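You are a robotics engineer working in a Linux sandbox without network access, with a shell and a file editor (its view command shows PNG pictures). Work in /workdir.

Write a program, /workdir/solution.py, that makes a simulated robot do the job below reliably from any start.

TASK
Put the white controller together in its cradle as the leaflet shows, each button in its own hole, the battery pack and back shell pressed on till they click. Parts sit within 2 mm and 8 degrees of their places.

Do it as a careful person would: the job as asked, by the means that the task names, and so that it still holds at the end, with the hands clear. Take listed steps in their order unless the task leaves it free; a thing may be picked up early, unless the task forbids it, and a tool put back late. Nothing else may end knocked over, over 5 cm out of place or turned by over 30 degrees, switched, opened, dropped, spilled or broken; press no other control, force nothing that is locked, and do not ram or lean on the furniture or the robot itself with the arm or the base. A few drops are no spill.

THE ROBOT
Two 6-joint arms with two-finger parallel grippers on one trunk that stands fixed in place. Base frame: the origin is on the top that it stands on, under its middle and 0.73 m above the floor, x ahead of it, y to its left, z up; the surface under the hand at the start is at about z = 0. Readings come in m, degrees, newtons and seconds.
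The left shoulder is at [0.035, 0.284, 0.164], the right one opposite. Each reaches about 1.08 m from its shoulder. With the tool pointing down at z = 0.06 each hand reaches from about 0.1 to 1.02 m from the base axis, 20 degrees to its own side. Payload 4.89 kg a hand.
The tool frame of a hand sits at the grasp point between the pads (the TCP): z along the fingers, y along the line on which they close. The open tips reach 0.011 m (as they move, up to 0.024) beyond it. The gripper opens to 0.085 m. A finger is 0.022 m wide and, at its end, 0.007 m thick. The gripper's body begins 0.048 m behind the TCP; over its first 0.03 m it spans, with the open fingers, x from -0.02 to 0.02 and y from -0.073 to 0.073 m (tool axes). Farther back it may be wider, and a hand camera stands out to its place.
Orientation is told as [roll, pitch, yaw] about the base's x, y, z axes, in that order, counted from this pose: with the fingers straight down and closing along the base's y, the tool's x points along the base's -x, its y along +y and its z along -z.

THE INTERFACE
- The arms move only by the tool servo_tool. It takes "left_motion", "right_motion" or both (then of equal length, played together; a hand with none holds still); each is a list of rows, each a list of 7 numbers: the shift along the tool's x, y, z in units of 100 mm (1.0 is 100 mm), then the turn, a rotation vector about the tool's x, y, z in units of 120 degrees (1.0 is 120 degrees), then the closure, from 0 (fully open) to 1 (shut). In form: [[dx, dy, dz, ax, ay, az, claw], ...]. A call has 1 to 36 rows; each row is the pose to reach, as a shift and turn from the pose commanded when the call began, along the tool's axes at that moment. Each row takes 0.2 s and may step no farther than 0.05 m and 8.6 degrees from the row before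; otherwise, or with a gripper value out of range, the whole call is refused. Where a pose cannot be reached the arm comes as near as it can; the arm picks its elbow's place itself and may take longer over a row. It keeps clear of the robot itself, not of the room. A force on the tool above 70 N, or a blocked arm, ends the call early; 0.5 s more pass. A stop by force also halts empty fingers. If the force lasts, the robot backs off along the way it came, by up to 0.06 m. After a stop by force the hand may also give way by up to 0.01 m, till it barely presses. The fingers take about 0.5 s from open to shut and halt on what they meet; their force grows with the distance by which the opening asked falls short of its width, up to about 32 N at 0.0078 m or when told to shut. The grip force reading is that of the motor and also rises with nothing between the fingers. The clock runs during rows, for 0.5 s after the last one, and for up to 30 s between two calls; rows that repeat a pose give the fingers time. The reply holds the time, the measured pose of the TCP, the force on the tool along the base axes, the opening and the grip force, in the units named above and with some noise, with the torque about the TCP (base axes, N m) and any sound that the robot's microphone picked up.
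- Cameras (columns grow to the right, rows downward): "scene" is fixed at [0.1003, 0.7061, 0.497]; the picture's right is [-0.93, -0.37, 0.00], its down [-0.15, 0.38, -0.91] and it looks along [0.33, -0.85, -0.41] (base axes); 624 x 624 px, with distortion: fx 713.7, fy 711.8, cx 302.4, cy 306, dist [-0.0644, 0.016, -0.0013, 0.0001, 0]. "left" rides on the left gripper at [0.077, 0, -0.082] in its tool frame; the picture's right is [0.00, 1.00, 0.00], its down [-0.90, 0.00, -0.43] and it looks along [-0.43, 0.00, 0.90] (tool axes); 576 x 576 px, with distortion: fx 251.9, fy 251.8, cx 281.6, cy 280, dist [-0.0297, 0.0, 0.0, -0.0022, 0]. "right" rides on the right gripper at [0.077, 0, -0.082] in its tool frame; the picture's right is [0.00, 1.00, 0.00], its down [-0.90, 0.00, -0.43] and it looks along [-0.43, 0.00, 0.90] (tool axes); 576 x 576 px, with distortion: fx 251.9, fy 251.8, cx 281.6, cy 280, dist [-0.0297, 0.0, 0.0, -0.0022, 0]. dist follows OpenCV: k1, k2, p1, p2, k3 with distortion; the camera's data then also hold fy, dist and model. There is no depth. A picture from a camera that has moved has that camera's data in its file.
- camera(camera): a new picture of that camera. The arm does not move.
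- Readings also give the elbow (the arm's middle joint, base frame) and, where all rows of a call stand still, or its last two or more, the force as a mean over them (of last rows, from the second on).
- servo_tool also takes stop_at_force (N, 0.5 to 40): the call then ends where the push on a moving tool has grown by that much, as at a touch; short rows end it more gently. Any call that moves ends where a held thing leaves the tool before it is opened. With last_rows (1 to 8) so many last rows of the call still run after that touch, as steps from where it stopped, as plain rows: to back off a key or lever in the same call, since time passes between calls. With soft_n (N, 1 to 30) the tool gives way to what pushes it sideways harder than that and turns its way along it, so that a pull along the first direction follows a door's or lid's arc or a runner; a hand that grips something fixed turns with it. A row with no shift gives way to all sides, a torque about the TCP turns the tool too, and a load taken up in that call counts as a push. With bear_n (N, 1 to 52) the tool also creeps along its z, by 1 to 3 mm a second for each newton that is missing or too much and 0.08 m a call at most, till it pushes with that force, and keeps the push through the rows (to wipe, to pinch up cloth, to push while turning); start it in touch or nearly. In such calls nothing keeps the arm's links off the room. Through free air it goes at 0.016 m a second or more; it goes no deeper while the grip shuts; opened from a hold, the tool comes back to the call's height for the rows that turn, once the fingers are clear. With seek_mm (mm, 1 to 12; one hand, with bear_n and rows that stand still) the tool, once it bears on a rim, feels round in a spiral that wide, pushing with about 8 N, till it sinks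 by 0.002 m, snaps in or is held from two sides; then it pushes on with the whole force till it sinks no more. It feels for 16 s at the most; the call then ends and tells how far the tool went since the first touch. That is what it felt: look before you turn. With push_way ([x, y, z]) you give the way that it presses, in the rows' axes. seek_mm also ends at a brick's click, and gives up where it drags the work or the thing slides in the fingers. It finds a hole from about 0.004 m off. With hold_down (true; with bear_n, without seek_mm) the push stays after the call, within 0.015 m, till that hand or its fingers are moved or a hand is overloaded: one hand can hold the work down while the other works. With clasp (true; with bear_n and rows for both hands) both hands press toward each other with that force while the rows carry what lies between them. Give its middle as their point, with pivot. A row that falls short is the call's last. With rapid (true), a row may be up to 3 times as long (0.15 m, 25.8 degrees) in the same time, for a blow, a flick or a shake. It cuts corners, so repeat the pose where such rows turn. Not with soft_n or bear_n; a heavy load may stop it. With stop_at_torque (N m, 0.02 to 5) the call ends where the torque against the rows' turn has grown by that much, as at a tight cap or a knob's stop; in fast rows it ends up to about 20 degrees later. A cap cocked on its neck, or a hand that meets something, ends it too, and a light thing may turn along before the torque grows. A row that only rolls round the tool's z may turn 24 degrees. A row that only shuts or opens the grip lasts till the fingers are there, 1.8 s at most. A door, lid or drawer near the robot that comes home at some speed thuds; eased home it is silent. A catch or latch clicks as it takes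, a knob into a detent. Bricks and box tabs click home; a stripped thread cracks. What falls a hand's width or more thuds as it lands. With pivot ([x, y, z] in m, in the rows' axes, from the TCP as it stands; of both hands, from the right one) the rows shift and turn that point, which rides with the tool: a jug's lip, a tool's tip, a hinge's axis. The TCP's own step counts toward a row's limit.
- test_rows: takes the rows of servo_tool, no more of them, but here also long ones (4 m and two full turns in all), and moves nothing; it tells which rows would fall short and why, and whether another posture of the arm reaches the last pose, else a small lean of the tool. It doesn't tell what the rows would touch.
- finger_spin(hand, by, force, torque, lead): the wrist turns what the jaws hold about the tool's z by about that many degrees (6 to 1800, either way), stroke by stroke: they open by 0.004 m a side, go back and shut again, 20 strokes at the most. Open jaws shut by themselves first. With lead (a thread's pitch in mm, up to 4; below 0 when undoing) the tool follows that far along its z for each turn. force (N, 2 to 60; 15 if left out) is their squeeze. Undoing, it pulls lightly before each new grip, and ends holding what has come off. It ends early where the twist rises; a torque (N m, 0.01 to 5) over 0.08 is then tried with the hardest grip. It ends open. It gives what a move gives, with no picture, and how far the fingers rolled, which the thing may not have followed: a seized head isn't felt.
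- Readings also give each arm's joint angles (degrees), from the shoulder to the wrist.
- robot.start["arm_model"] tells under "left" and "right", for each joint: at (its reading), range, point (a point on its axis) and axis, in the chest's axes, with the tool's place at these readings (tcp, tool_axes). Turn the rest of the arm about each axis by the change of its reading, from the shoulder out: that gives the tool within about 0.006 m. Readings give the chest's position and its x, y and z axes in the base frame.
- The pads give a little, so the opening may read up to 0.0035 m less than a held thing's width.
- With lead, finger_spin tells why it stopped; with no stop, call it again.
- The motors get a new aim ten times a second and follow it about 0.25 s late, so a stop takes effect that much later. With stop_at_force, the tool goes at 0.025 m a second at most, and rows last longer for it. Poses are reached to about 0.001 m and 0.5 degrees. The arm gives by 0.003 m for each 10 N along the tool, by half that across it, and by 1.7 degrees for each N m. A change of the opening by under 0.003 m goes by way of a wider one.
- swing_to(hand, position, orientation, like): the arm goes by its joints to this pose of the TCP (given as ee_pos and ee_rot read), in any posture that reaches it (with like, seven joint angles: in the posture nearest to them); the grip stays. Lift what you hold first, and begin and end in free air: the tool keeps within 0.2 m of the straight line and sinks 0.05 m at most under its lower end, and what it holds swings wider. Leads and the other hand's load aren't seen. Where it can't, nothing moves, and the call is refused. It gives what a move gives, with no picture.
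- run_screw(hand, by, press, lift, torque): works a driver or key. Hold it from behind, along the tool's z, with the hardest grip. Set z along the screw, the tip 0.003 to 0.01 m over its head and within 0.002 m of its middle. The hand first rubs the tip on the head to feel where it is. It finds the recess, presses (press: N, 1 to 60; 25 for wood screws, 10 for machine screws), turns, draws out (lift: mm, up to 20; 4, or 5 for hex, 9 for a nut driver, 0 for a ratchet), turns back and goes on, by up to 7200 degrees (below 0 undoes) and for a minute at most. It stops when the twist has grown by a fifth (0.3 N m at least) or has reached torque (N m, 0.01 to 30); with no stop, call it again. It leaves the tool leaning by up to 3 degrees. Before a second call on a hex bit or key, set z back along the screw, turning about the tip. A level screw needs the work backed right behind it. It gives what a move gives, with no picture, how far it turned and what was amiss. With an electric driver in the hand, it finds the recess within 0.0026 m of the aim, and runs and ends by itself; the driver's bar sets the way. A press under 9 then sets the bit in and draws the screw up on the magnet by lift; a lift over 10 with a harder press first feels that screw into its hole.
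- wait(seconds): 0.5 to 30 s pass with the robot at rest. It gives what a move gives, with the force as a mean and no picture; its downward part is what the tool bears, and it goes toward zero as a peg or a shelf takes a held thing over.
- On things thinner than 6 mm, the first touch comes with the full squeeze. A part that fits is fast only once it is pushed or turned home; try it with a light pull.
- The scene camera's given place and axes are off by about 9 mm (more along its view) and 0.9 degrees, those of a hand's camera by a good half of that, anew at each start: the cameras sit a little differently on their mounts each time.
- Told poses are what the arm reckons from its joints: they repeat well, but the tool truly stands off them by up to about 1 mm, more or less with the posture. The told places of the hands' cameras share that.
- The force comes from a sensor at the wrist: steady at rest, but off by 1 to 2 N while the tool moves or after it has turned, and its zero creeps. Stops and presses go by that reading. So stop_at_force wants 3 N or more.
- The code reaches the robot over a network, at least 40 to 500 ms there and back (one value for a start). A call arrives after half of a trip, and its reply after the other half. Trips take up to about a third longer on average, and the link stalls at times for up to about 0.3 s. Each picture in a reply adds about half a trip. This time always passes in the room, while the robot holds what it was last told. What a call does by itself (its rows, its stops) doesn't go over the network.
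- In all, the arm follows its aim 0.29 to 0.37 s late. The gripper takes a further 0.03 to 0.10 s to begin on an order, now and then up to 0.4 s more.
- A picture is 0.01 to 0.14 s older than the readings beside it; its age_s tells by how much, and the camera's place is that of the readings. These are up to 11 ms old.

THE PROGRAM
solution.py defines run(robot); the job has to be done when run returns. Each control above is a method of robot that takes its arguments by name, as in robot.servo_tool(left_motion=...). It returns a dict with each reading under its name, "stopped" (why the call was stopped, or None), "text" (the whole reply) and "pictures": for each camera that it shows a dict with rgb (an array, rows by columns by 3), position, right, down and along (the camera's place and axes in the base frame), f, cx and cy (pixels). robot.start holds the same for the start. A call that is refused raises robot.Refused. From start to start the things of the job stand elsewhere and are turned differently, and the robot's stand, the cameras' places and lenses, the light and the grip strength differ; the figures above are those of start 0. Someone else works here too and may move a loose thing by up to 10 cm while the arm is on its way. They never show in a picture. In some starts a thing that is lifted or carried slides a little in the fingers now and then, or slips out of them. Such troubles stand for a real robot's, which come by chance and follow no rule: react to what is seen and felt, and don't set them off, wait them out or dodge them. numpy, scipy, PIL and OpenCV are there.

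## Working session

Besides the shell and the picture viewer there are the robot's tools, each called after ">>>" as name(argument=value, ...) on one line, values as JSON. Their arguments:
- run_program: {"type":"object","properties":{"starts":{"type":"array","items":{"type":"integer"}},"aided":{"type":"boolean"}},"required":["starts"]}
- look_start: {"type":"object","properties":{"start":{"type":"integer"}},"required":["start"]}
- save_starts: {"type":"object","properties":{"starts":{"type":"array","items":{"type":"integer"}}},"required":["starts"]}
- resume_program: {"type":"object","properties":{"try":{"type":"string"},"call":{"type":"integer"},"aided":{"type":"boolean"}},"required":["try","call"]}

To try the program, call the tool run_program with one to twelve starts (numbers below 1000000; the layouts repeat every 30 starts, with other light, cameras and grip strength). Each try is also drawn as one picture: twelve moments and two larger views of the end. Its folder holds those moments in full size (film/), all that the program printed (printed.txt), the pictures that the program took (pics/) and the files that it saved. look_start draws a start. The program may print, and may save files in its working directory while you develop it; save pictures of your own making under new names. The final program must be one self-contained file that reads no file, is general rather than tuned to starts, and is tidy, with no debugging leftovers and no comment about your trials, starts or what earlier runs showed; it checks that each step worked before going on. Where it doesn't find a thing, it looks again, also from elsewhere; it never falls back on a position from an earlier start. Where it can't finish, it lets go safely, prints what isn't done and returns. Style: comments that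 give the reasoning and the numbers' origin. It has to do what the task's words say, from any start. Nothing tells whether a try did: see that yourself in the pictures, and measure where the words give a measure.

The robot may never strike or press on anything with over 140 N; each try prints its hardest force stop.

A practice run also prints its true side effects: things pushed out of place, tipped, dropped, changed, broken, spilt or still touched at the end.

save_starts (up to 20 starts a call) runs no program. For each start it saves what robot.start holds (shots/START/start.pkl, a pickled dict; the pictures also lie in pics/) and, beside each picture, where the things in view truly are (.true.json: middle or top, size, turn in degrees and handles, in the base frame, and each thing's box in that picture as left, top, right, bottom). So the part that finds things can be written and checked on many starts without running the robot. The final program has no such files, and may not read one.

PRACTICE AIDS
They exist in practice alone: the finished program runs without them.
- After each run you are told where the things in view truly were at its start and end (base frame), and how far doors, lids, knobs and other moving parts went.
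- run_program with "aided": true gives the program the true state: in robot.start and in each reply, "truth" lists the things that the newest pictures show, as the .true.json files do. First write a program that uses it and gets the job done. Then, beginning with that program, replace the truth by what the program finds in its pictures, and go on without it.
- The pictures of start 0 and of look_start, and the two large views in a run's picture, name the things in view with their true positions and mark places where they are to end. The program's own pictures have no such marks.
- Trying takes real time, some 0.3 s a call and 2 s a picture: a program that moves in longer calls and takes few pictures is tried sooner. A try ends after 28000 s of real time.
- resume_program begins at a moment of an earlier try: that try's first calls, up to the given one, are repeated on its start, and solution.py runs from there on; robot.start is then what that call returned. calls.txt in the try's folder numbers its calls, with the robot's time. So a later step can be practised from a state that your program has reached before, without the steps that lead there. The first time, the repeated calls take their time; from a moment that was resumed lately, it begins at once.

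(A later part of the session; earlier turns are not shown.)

View /workdir/v/scenes6.png

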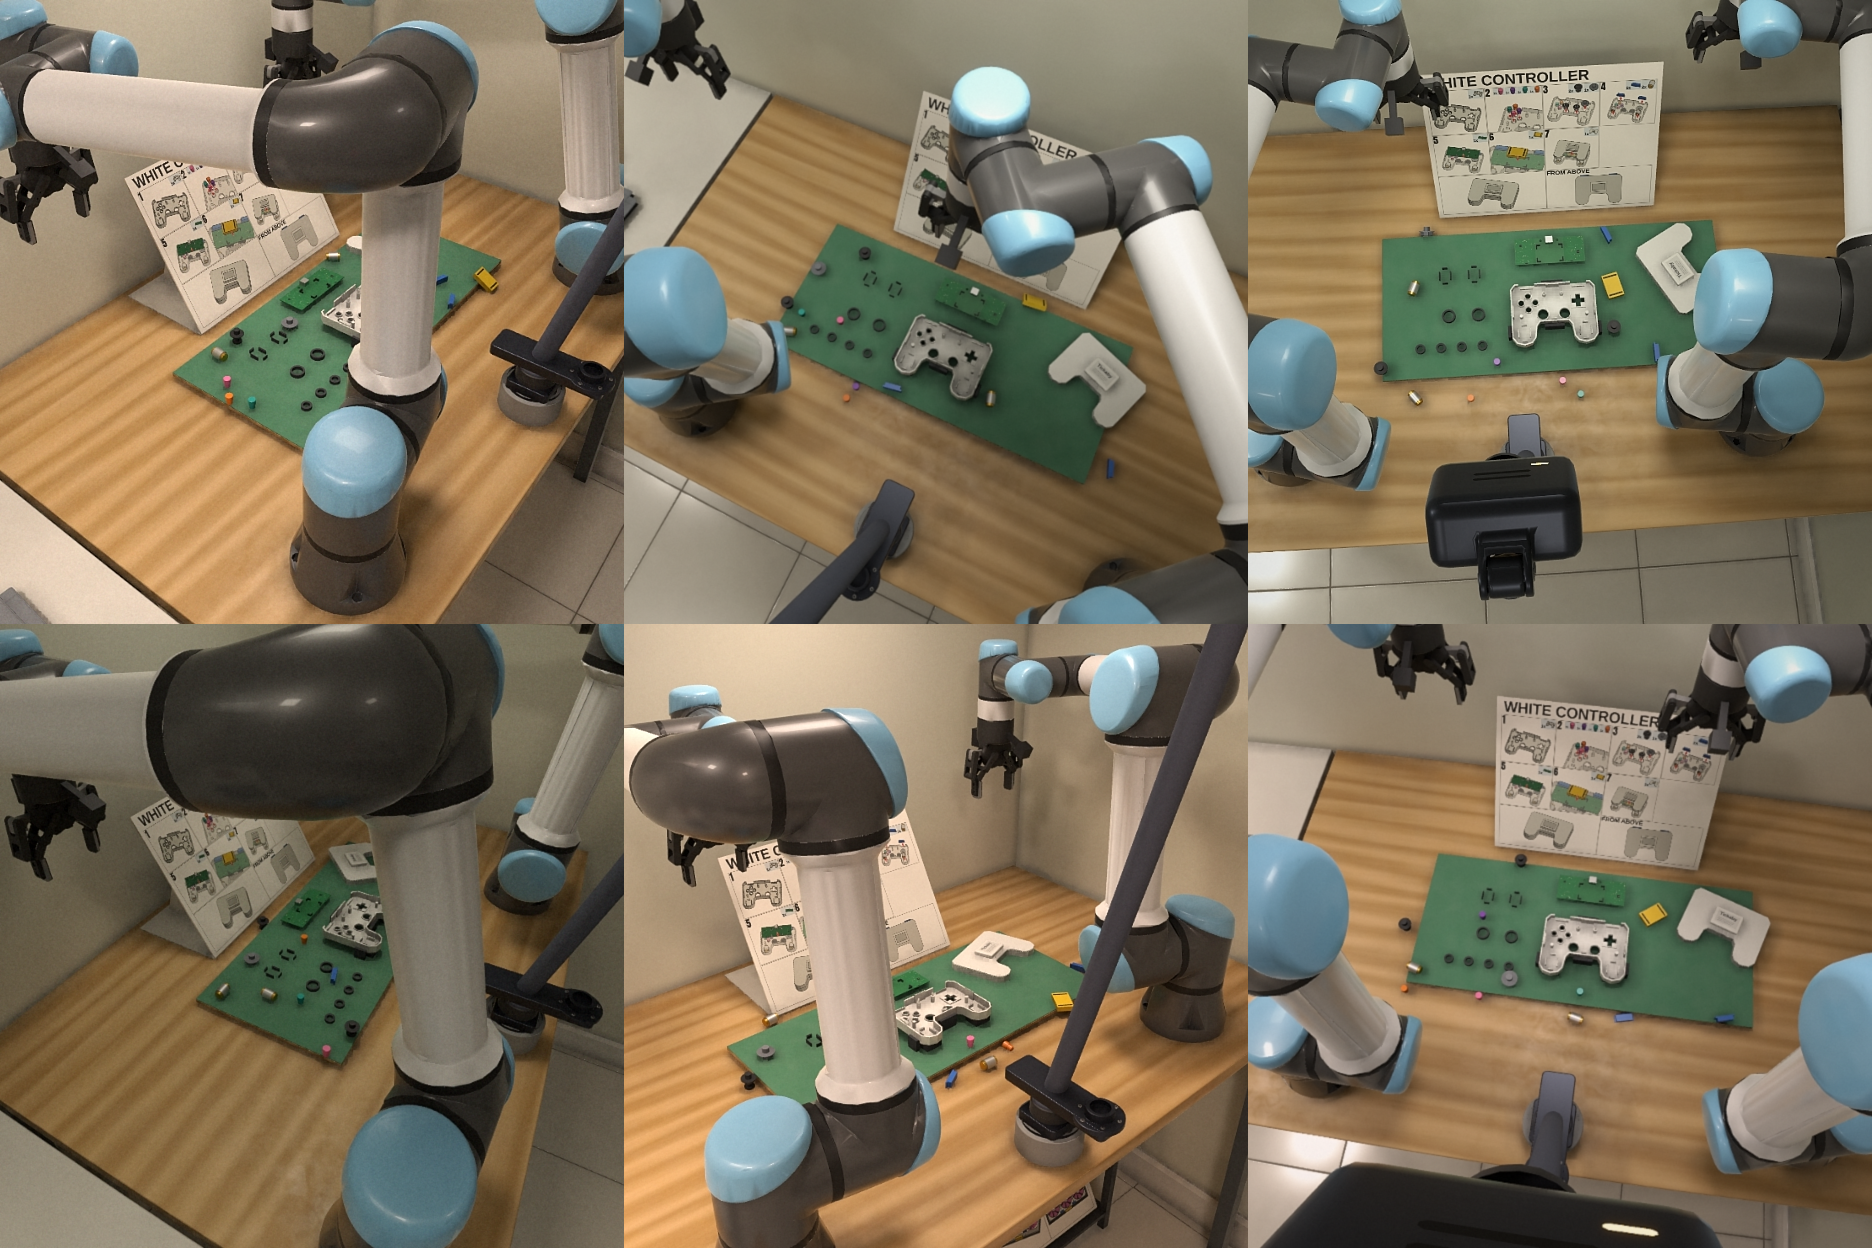

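```bash
cd /workdir && cat > dev/base0.py <<'EOF'
import numpy as np, cv2, pickle, time, os, sys
from scipy.spatial.transform import Rotation as Rot
R0 = np.diag([-1., 1., -1.])
def rpy(r, p, y):
    return Rot.from_euler('xyz', [r, p, y], degrees=True).as_matrix() @ R0
class Arm:
    def __init__(s, robot, side):
        s.robot, s.side, s.claw = robot, side, 0.0
        s.read(robot.start); s.sync()
    def read(s, r):
        s.r = r
        s.p = np.array(r[s.side + '_ee_pos']); s.R = rpy(*r[s.side + '_ee_rot'])
        s.F = np.array(r[s.side + '_contact_force']); s.gap = r[s.side + '_finger_gap']
    def sync(s):
        s.cp, s.cR = s.p.copy(), s.R.copy()
    def rows(s, poses, claw):
        return [[*map(float, s.cR.T @ (p - s.cp) * 10), *map(float, Rot.from_matrix(s.cR.T @ R).as_rotvec(degrees=True) / 120), float(claw)] for p, R in poses]
    def move(s, p=None, R=None, claw=None, step=0.04, hold=0, **kw):
        p = s.cp if p is None else np.array(p, float); R = s.cR if R is None else R
        if claw is not None: s.claw = claw
        rv = Rot.from_matrix(R @ s.cR.T).as_rotvec()
        n = max(1, int(np.ceil(max(np.linalg.norm(p - s.cp) / step, np.degrees(np.linalg.norm(rv)) / 8))))
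        poses = [(s.cp + (p - s.cp) * k / n, Rot.from_rotvec(rv * k / n).as_matrix() @ s.cR) for k in range(1, n + 1)]
        poses += [poses[-1]] * hold
        for i in range(0, len(poses), 36):
            ch = poses[i:i + 36]
            t = time.time()
            r = s.robot.servo_tool(**{s.side + '_motion': s.rows(ch, s.claw)}, **kw)
            s.read(r); s.cp, s.cR = ch[-1]
            print(s.side, 't=%.1f' % r['time_s'], 'real %.1f' % (time.time() - t), 'p', s.p, 'err', np.round((s.p - s.cp) * 1000, 2), np.round(Rot.from_matrix(s.R @ s.cR.T).as_rotvec(degrees=True), 2), 'F', s.F, 'gap', s.gap, 'stop', r['stopped'], list(r['pictures']), r[s.side + '_joint angles'])
            if r['stopped']:
                print(r['text']); s.sync(); break
        return r
    def look(s, name):
        t = time.time()
        r = s.robot.camera(camera=s.side)
        pickle.dump(r, open(name + '.pkl', 'wb'))
        print('pic', name, 'real %.1f' % (time.time() - t))
        return r
CAM = np.array([0.077, 0, -0.082])
EOF
cat dev/base0.py > solution.py; cat >> solution.py <<'EOF'
def run(robot):
    print([k for k in dir(robot) if not k.startswith('_')])
    L, R = Arm(robot, 'left'), Arm(robot, 'right')
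    R.move([0.35, -0.3, 0.3], rpy(0,0,0))
    print(R.r['text'])
    R.move([0.35, -0.115, 0.25], rpy(0,0,0))
    print(R.look('over')['text'])
    Rl = rpy(0, -55, 0)
    n = np.array([-0.89, 0, 0.45]); up = np.array([0.45, 0, 0.89]); c = np.array([0.523, -0.115, 0]) + up * 0.15
    R.move(c + n * 0.28 - Rl @ CAM, Rl); R.look('leaf')
    for i, (dy, du) in enumerate([(0.14, .07), (0.05, .07), (-0.05, .07), (-0.14, .07), (-0.05, 0.0), (0.05, 0.0), (0.14, 0.0)]):
        R.move(c + n * 0.15 + up * du + [0, dy, 0] - Rl @ CAM, Rl); R.look('leaf%d' % i)
    R.move([0.35, -0.115, 0.2], rpy(0,0,0))
    R.move([0.37, -0.115, 0.09]); R.look('shell0')
    R.move([0.33, -0.115, 0.09]); R.look('shell1')
    R.move([0.40, -0.115, 0.08]); R.look('shell2')
    R.move([0.38, -0.075, 0.08]); R.look('shell3')
    R.move([0.38, -0.155, 0.08]); R.look('shell4')
    R.move([0.48, -0.115, 0.07]); R.look('pcb')
    R.move([0.43, -0.413, 0.09]); R.look('back')
    R.move([0.43, -0.413, 0.25])
EOF
```

```text
(no output)
```

>>> run_program(starts=[0], aided=true)

```text
start 0: the program ran to its end; ended at 31 s after 35 calls; force stops 0; side effects: none; picture: runs/002_start0/film.png
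truly, at the start (base frame, m): orange button middle [0.357, 0.227, 0.009], turned 145.0 degrees; teal button middle [0.381, 0.17, 0.023], turned -12.0 degrees; purple button middle [0.298, 0.188, 0.023], turned 73.0 degrees; pink button middle [0.183, -0.077, 0.009], turned 27.0 degrees; thumb stick middle [0.199, 0.093, 0.011], turned -103.0 degrees; thumb stick middle [0.493, 0.13, 0.028], turned -138.0 degrees; cross pad middle [0.178, -0.006, 0.009], turned 103.0 degrees; rumble motor middle [0.337, 0.189, 0.023], turned 109.0 degrees; rumble motor middle [0.231, -0.19, 0.023], turned -35.0 degrees; shoulder key middle [0.3, -0.018, 0.02], turned -152.0 degrees; shoulder key middle [0.471, -0.255, 0.02], turned 116.0 degrees; circuit board middle [0.447, -0.115, 0.029], turned -90.0 degrees; battery pack middle [0.172, -0.201, 0.005], turned -5.0 degrees; back shell middle [0.388, -0.413, 0.026], turned -173.0 degrees; controller leaflet middle [0.618, -0.115, 0.133], turned -90.0 degrees
truly, at the end (base frame, m): orange button middle [0.357, 0.227, 0.009], turned 145.0 degrees; teal button middle [0.381, 0.17, 0.023], turned -12.0 degrees; purple button middle [0.298, 0.188, 0.023], turned 73.0 degrees; pink button middle [0.183, -0.077, 0.009], turned 27.0 degrees; thumb stick middle [0.199, 0.093, 0.011], turned -103.0 degrees; thumb stick middle [0.493, 0.13, 0.028], turned -138.0 degrees; cross pad middle [0.178, -0.006, 0.009], turned 103.0 degrees; rumble motor middle [0.337, 0.189, 0.023], turned 109.0 degrees; rumble motor middle [0.231, -0.19, 0.023], turned -35.0 degrees; shoulder key middle [0.3, -0.018, 0.02], turned -152.0 degrees; shoulder key middle [0.471, -0.255, 0.02], turned 116.0 degrees; circuit board middle [0.447, -0.115, 0.029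], turned -90.0 degrees; battery pack middle [0.172, -0.201, 0.005], turned -5.0 degrees; back shell middle [0.388, -0.413, 0.026], turned -173.0 degrees; front shell middle [0.317, -0.115, 0.041], turned -90.0 degrees; controller leaflet middle [0.618, -0.115, 0.133], turned -90.0 degrees
 104.8, 10.8]
pic leaf2 real 1.4
right t=12.4 real 1.0 p [ 0.5997 -0.2551  0.2788] err [-0.14 -0.1  -0.54] [ 0.11 -0.1   0.16] F [1.7 2.  1.5] gap 0.0851 stop None [] [5.0, -0.3, 0.0, 130.6, 185.3, 93.9, 2.9]
pic leaf3 real 1.0
right t=13.9 real 1.1 p [ 0.5682 -0.1655  0.2172] err [-0.14 -0.5   0.16] [-0.  -0.2 -0.1] F [1.6 2.1 2.2] gap 0.0851 stop None [] [19.9, 10.1, 0.0, 131.5, 195.1, 106.3, 11.7]
pic leaf4 real 1.1
right t=15.3 real 1.2 p [ 0.5678 -0.0651  0.2169] err [-0.54 -0.1  -0.14] [-0.  -0.1 -0.1] F [1.2 1.1 0.5] gap 0.0851 stop None [] [32.4, 17.2, 0.0, 120.9, 188.5, 116.2, 20.0]
pic leaf5 real 1.2
right t=16.7 real 1.2 p [0.568  0.025  0.2167] err [-0.34 -0.   -0.34] [-0.06 -0.1  -0.08] F [1.  1.5 1.2] gap 0.0851 stop None [] [40.9, 24.1, 0.0, 109.5, 180.8, 122.6, 26.4]
pic leaf6 real 1.8
right t=19.0 real 1.8 p [ 0.3493 -0.1155  0.1997] err [-0.7 -0.5 -0.3] [ 0.2 -0.1  0.1] F [ 0.7 -0.2  0. ] gap 0.0851 stop None [] [27.7, -9.2, 0.0, 120.5, 111.4, 89.8, 27.6]
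right t=20.3 real 1.1 p [ 0.3698 -0.1151  0.0899] err [-0.2 -0.1 -0.1] [0.1 0.2 0.1] F [ 0.8 -0.3  0.5] gap 0.0851 stop None [] [26.5, 2.3, 0.0, 128.5, 130.7, 89.8, 26.3]
pic shell0 real 1.3
right t=21.4 real 0.9 p [ 0.3298 -0.1155  0.0899] err [-0.2 -0.5 -0.1] [0.1 0.  0.1] F [0.5 0.4 0.1] gap 0.0851 stop None [] [29.1, -1.7, 0.0, 132.6, 131.1, 89.9, 29.0]
pic shell1 real 1.3
right t=22.6 real 1.1 p [ 0.4003 -0.1155  0.0802] err [ 0.3 -0.5  0.2] [0.1 0.2 0.1] F [ 0.2  0.2 -0.4] gap 0.0851 stop None [] [24.6, 6.4, 0.0, 126.0, 132.2, 89.8, 24.5]
pic shell2 real 2.1
right t=23.8 real 1.0 p [ 0.3793 -0.075   0.0801] err [-0.7  0.   0.1] [-0.   0.1  0.1] F [ 0.4 -0.3  0.8] gap 0.0851 stop None [] [30.6, 8.1, 0.0, 124.0, 132.0, 90.0, 30.5]
pic shell3 real 1.3
right t=25.0 real 1.0 p [ 0.3793 -0.1553  0.0797] err [-0.7 -0.3 -0.3] [0.3 0.1 0.1] F [ 0.5 -0.1 -0.2] gap 0.0851 stop None [] [20.6, 0.7, 0.0, 132.3, 133.0, 89.6, 20.5]
pic shell4 real 1.2
right t=26.5 real 1.2 p [ 0.4802 -0.1157  0.0696] err [ 0.2 -0.7 -0.4] [0.1 0.2 0.1] F [ 0.6 -0.1  0.3] gap 0.0851 stop None [] [20.9, 15.1, 0.0, 117.0, 131.9, 89.9, 20.7]
pic pcb real 1.2
right t=28.9 real 2.0 p [ 0.429  -0.4127  0.0902] err [-1.   0.3  0.2] [0.4 0.  0.1] F [ 0.8  0.9 -0.7] gap 0.0851 stop None [] [-20.4, -7.5, 0.0, 137.7, 130.1, 89.6, -20.6]
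pic back real 1.7
right t=30.5 real 1.4 p [ 0.4298 -0.4131  0.2498] err [-0.2 -0.1 -0.2] [0.1 0.  0.1] F [-0.2  0.2 -0.7] gap 0.0851 stop None [] [-20.3, -19.3, 0.0, 120.0, 100.7, 89.9, -20.4]
```

```bash
cd /workdir && ls runs runs/002_start0 runs/002_start0/pics && head -c 5000 runs/002_start0/printed.txt; head -5 runs/002_start0/calls.txt; cat > dev/show.py <<'EOF'
import sys, pickle, numpy as np, cv2
from PIL import Image
def load(f):
    if f.endswith('.pkl'):
        return list(pickle.load(open(f,'rb'))['pictures'].values())[0]['rgb']
    return np.array(Image.open(f).convert('RGB'))
def sheet(ims, cols, out):
    h=max(i.shape[0] for i in ims); w=max(i.shape[1] for i in ims)
    rows=-(-len(ims)//cols)
    S=np.zeros((rows*h,cols*w,3),np.uint8)
    for k,i in enumerate(ims):
        if i.ndim==2: i=np.dstack([i]*3)
        S[k//cols*h:k//cols*h+i.shape[0],k%cols*w:k%cols*w+i.shape[1]]=i
    Image.fromarray(S).save(out)
if __name__=='__main__':
    import argparse
    a=argparse.ArgumentParser(); a.add_argument('out'); a.add_argument('files',nargs='+'); a.add_argument('-c',type=int,default=2); a.add_argument('-s',type=float,default=1); a.add_argument('-r',action='store_true'); a.add_argument('-b',type=int,nargs=4)
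    a=a.parse_args(); ims=[]
    for f in a.files:
        i=load(f)
        if a.b: i=i[a.b[1]:a.b[3],a.b[0]:a.b[2]]
        if a.r: i=i[::-1,::-1]
        i=cv2.resize(i,None,fx=a.s,fy=a.s,interpolation=cv2.INTER_CUBIC)
        cv2.putText(i,f.split('/')[-1],(3,14),0,0.5,(255,255,0),1)
        ims.append(i)
    sheet(ims,a.c,a.out)
EOF
cd runs/002_start0; python3 ../../dev/show.py ../../v/a.png leaf.pkl -c 1 -s 2.5 -r;  python3 ../../dev/show.py ../../v/b.png leaf0.pkl leaf1.pkl leaf2.pkl leaf3.pkl -c 2 -s 2.2 -r -b 80 60 500 420
```

```text
runs:
002_start0

runs/002_start0:
back.pkl
calls.txt
film
film.png
leaf.pkl
leaf0.pkl
leaf1.pkl
leaf2.pkl
leaf3.pkl
leaf4.pkl
leaf5.pkl
leaf6.pkl
over.pkl
pcb.pkl
pics
printed.txt
shell0.pkl
shell1.pkl
shell2.pkl
shell3.pkl
shell4.pkl
solution.py

runs/002_start0/pics:
000_left.json
000_left.png
000_right.json
000_right.png
000_scene.json
000_scene.png
003_right.json
003_right.png
006_right.json
006_right.png
008_right.json
008_right.png
010_right.json
010_right.png
013_right.json
013_right.png
015_right.json
015_right.png
017_right.json
017_right.png
019_right.json
019_right.png
022_right.json
022_right.png
025_right.json
025_right.png
027_right.json
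027_right.png
030_right.json
030_right.png
032_right.json
032_right.png
034_right.json
034_right.png
036_right.json
036_right.png
039_right.json
039_right.png
['Refused', 'start']
right t=1.9 real 1.6 p [ 0.3497 -0.3005  0.2993] err [-0.3 -0.5 -0.7] [-0.2 -0.1 -0.1] F [ 0.9 -0.4  0.5] gap 0.0851 stop None [] [-2.8, -29.4, 0.0, 118.4, 89.1, 90.2, -2.7]
time_s: 1.9
left_ee_pos: [0.5254, 0.1968, 0.3644]
left_ee_rot: [0.0, 0.0, 0.1]
left_contact_force: [-0.1, -0.4, -0.2]
left_wrist_torque: [0.06, 0.0, 0.01]
left_finger_gap: 0.0851
left_gripper_force: 0.1
left_joint angles: [10.6, 1.0, 0.0, 86.5, 87.4, 90.0, 10.6]
left_elbow: [0.0661, 0.412, 0.5889]
right_ee_pos: [0.3497, -0.3005, 0.2993]
right_ee_rot: [-0.2, -0.1, -0.1]
right_contact_force: [0.9, -0.4, 0.5]
right_wrist_torque: [0.08, 0.14, -0.02]
right_finger_gap: 0.0851
right_gripper_force: 0.1
right_joint angles: [-2.8, -29.4, 0.0, 118.4, 89.1, 90.2, -2.7]
right_elbow: [-0.1479, -0.403, 0.534]
right joints allow a turn about the tool's z of: [170.0, -170.0]
chest position: [0.0002, 0.0, 0.1642]
chest axes: [[1.0, -0.0001, 0.0], [0.0001, 1.0, 0.0], [0.0, 0.0, 1.0]]
right t=3.7 real 1.4 p [ 0.3495 -0.1155  0.2501] err [-0.5 -0.5  0.1] [-0.4  0.1 -0.1] F [-0.6  0.1  0.9] gap 0.0851 stop None [] [28.0, -11.2, 0.0, 114.2, 102.8, 90.3, 28.1]
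pic over real 1.3
taken
right t=5.9 real 1.6 p [ 0.4526 -0.1149  0.2751] err [-0.04  0.1  -0.44] [-0.06  0.2  -0.18] F [0.9 1.5 0.8] gap 0.0851 stop None [] [35.8, -4.3, 0.0, 133.7, 178.3, 118.8, 22.6]
pic leaf real 1.6
right t=8.0 real 1.6 p [0.5999 0.0243 0.2793] err [ 0.06 -0.7  -0.04] [-0.23  0.1  -0.43] F [0.  1.7 0.4] gap 0.0851 stop None [] [38.8, 20.9, 0.0, 102.6, 171.3, 121.2, 24.9]
pic leaf0 real 1.2
right t=9.6 real 1.0 p [ 0.5999 -0.0651  0.2787] err [ 0.06 -0.1  -0.64] [ 0.06 -0.1  -0.02] F [1.7 2.3 0.9] gap 0.0851 stop None [] [30.3, 13.5, 0.0, 113.9, 178.4, 114.5, 18.6]
pic leaf1 real 1.1
right t=11.0 real 1.0 p [ 0.5991 -0.1647  0.2789] err [-0.74  0.3  -0.44] [ 0.11 -0.1   0.16] F [1.2 2.  1. ] gap 0.0851 stop None [] [18.4, 5.8, 0.0, 123.9, 183.3, 104.8, 10.8]
pic leaf2 real 1.4
right t=12.4 real 1.0 p [ 0.5997 -0.2551  0.2788] err [-0.14 -0.1  -0.54] [ 0.11 -0.1   0.16] F [1.7 2.  1.5] gap 0.0851 stop None [] [5.0, -0.3, 0.0, 130.6, 185.3, 93.9, 2.9]
pic leaf3 real 1.0
right t=13.9 real 1.1 p [ 0.5682 -0.1655  0.2172] err [-0.14 -0.5   0.16] [-0.  -0.2 -0.1] F [1.6 2.1 2.2] gap 0.0851 stop None [] [19.9, 10.1, 0.0, 131.5, 195.1, 106.3, 11.7]
pic leaf4 real 1.1
right t=15.3 real 1.2 p [ 0.5678 -0.0651  0.2169] err [-0.54 -0.1  -0.14] [-0.  -0.1 -0.1] F [1.2 1.1 0.5] gap 0.0851 stop None [] [32.4, 17.2, 0.0, 120.9, 188.5, 116.2, 20.0]
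pic leaf5 real 1.2
right t=16.7 real 1.2 p [0.568  0.025  0.2167] err [-0.34 -0.   -0.34] [-0.06 -0.1  -0.08] F [1.  1.5 1.2] gap 0.0851 stop None [] [40.9, 24.1, 0.0, 109.5, 180.8, 122.6, 26.4]
pic leaf6 real 1.8
right t=19.0 real 1.8 p [ 0.3493 -0.1155  0.1997] err [-0.7 -0.5 -0.3] [ 0.2 -0.1  0.1] F [ 0.7 -0.2  0. ] gap 0.0851 stop None [] [27.7, -9.2, 0.0, 120.5, 111.4, 89.8, 27.6]
right t=20.3 real 1.1 p [ 0.3698 -0.1151  0.0899] err [-0.2 -0.1 -0.1] [0.1 0.2 0.1] F [ 0.8 -0.3  0.5] gap 0.0851 stop None [] [26.5, 2.3, 0.0, 128.5, 130.7, 89.8, 26.3]
pic shell0 real 1.3
right t=21.4 real 0.9 p [ 0.3298 -0.1155  0.0899] err [-0.2 -0.5 -0.1] [0.1 0.  0.1] F [0.5 0.4 0.1] gap 0.0851 stop None [] [29.1, -1.7, 0.0, 132.6, 131.1, 89.9, 29.0]
pic shell1 real 1.3
right t=22.6 real 1.1 p [ 0.4003 -0.1155  0.0802] err [ 0.3 -0.5  0.2] [0.1 0.2 0.1] F [ 0.2  0.2 -0.4] gap 0.0851 stop None [] [24.6, 6.4, 0.0, 126.0, 132.2, 89.8, 24.5]
pic shell2 real 2.1
right t=23.8 real 1.0 p [ 0.3793 -0.075   0.0801] err [-0.7  0.   0.1] [-0.   0.1  0.1] F [ 0.4 -0.3  0.8] gap 0.0851 stop None [] [30.6, 8.1, 0.0, 124.0, 132.0, 90.0, 30.5]
pic shell3 real 1.3
right t=25.0 real 1.0 p [ 0.3793 -0.1553  0.0797] err [-0.7 -0.3 -0.3] [0.3 0.1 0.1] F [ 0.5 -0.1 -0.2] gap 0.0851 stop None [] [20.6, 0.7, 0.0, 132.3, 133.0, 89.6, 20.5]
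pic shell4 real 1.2
right t=26.5 real 1.2 p [ 0.4802 -0.1157  0.0696] err [ 0.2 -0.7 -0.4] [0.1 0.2 0.1] F [ 0.6 -0.1  0.3] gap 0.0851 stop None [] [20.9, 15.1, 0.0, 117.0, 131.9, 89.9, 20.7]
pic pcb real 1.2
right t=28.9 real 2.0 p [ 0.429  -0.4127  0.0902] err [-1.   0.3  0.2] [0.4 0.  0.1] F [ 0.8  0.9 -0.7] gap 0.0851 stop None [] [-20.4, -7.5, 0.0, 137.7, 130.1, 89.6, -20.6]
pic back real 1.7
right t=30.5 real 1.4 p [ 0.4298 -0.4131  0.2498] err [-0.2 -0.1 -0.2] [0.1 0.  0.1] F [-0.2  0.2 -0.7] gap 0.0851 stop None [] [-20.3, -19.3, 0.0, 120.0, 100.7, 89.9, -20.4]
1 1.9 s servo_tool
2 3.7 s servo_tool
3 3.8 s camera
4 5.9 s servo_tool
5 6.0 s camera
```

View /workdir/v/a.png

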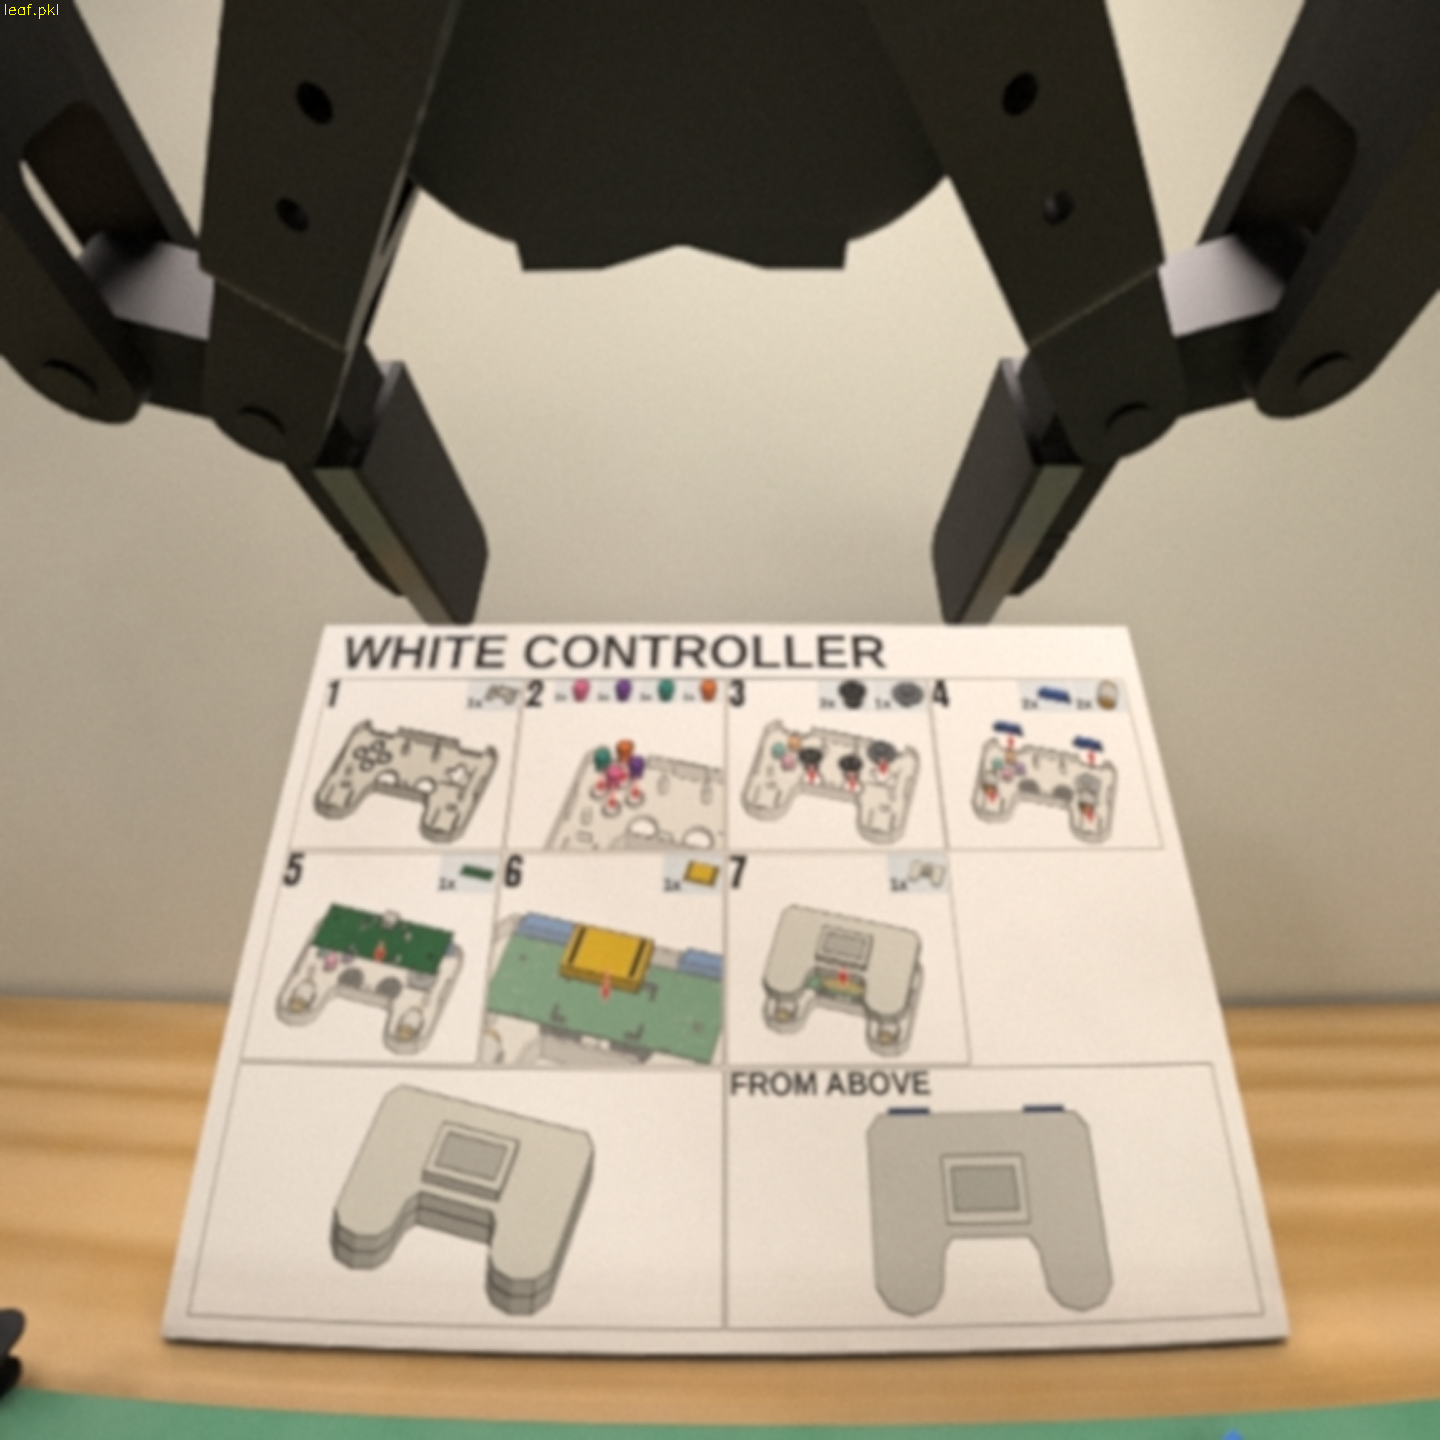

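View /workdir/v/b.png

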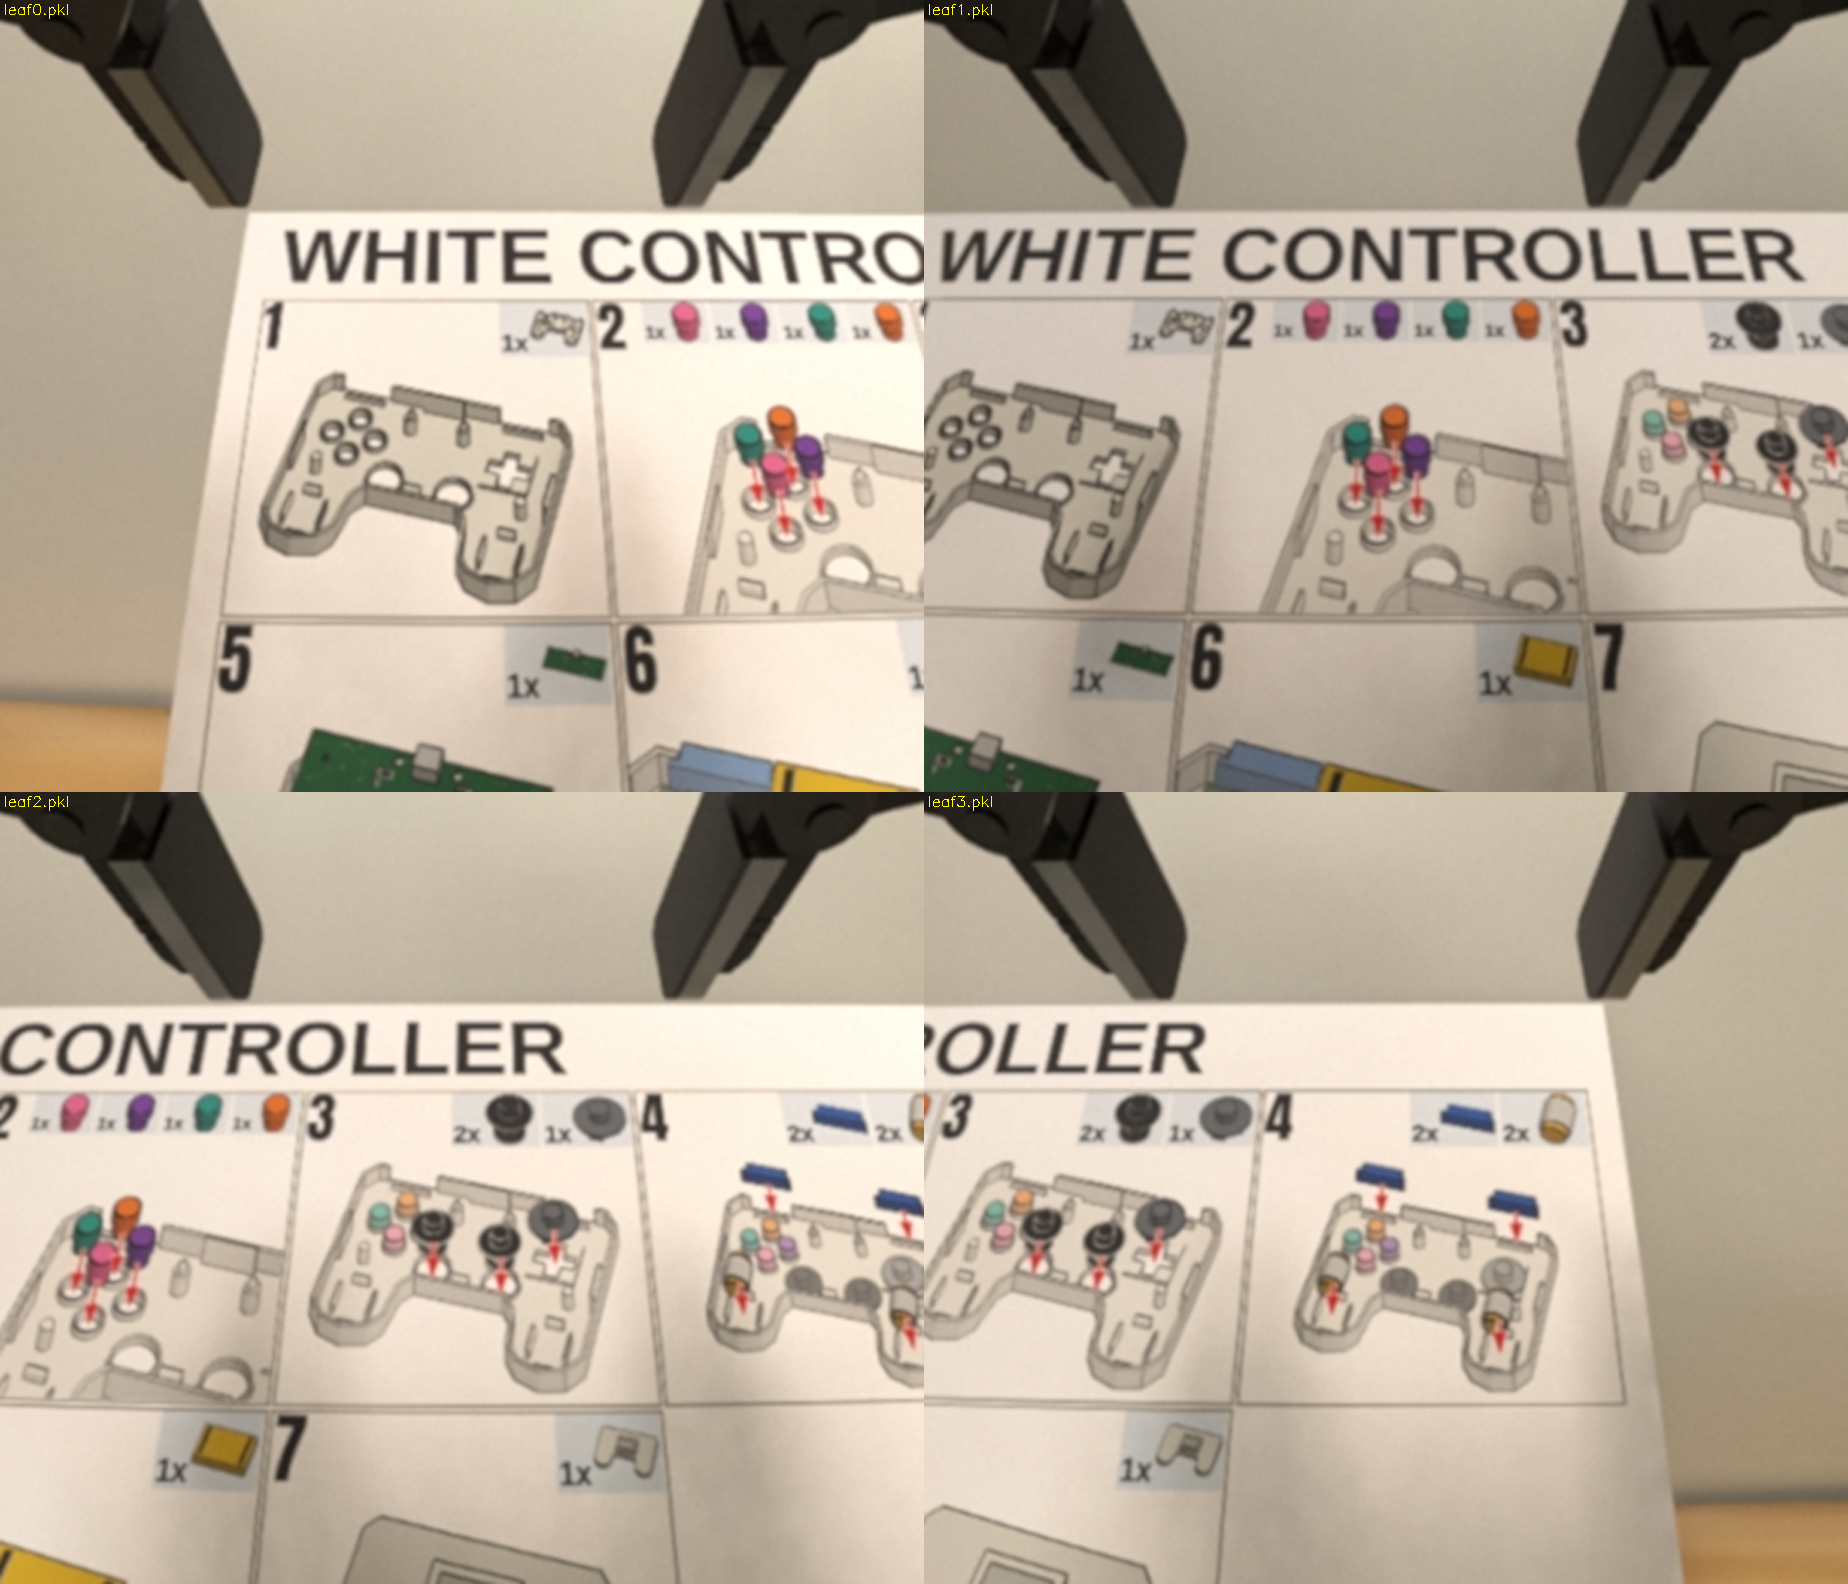

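```bash
cd /workdir/runs/002_start0; python3 ../../dev/show.py ../../v/a.png shell0.pkl shell2.pkl shell3.pkl shell4.pkl -c 2 -s 2 -r -b 40 0 540 380;  python3 ../../dev/show.py ../../v/b.png pcb.pkl back.pkl shell1.pkl leaf5.pkl -c 2 -s 2 -r -b 40 0 540 380
```

```text
(no output)
```

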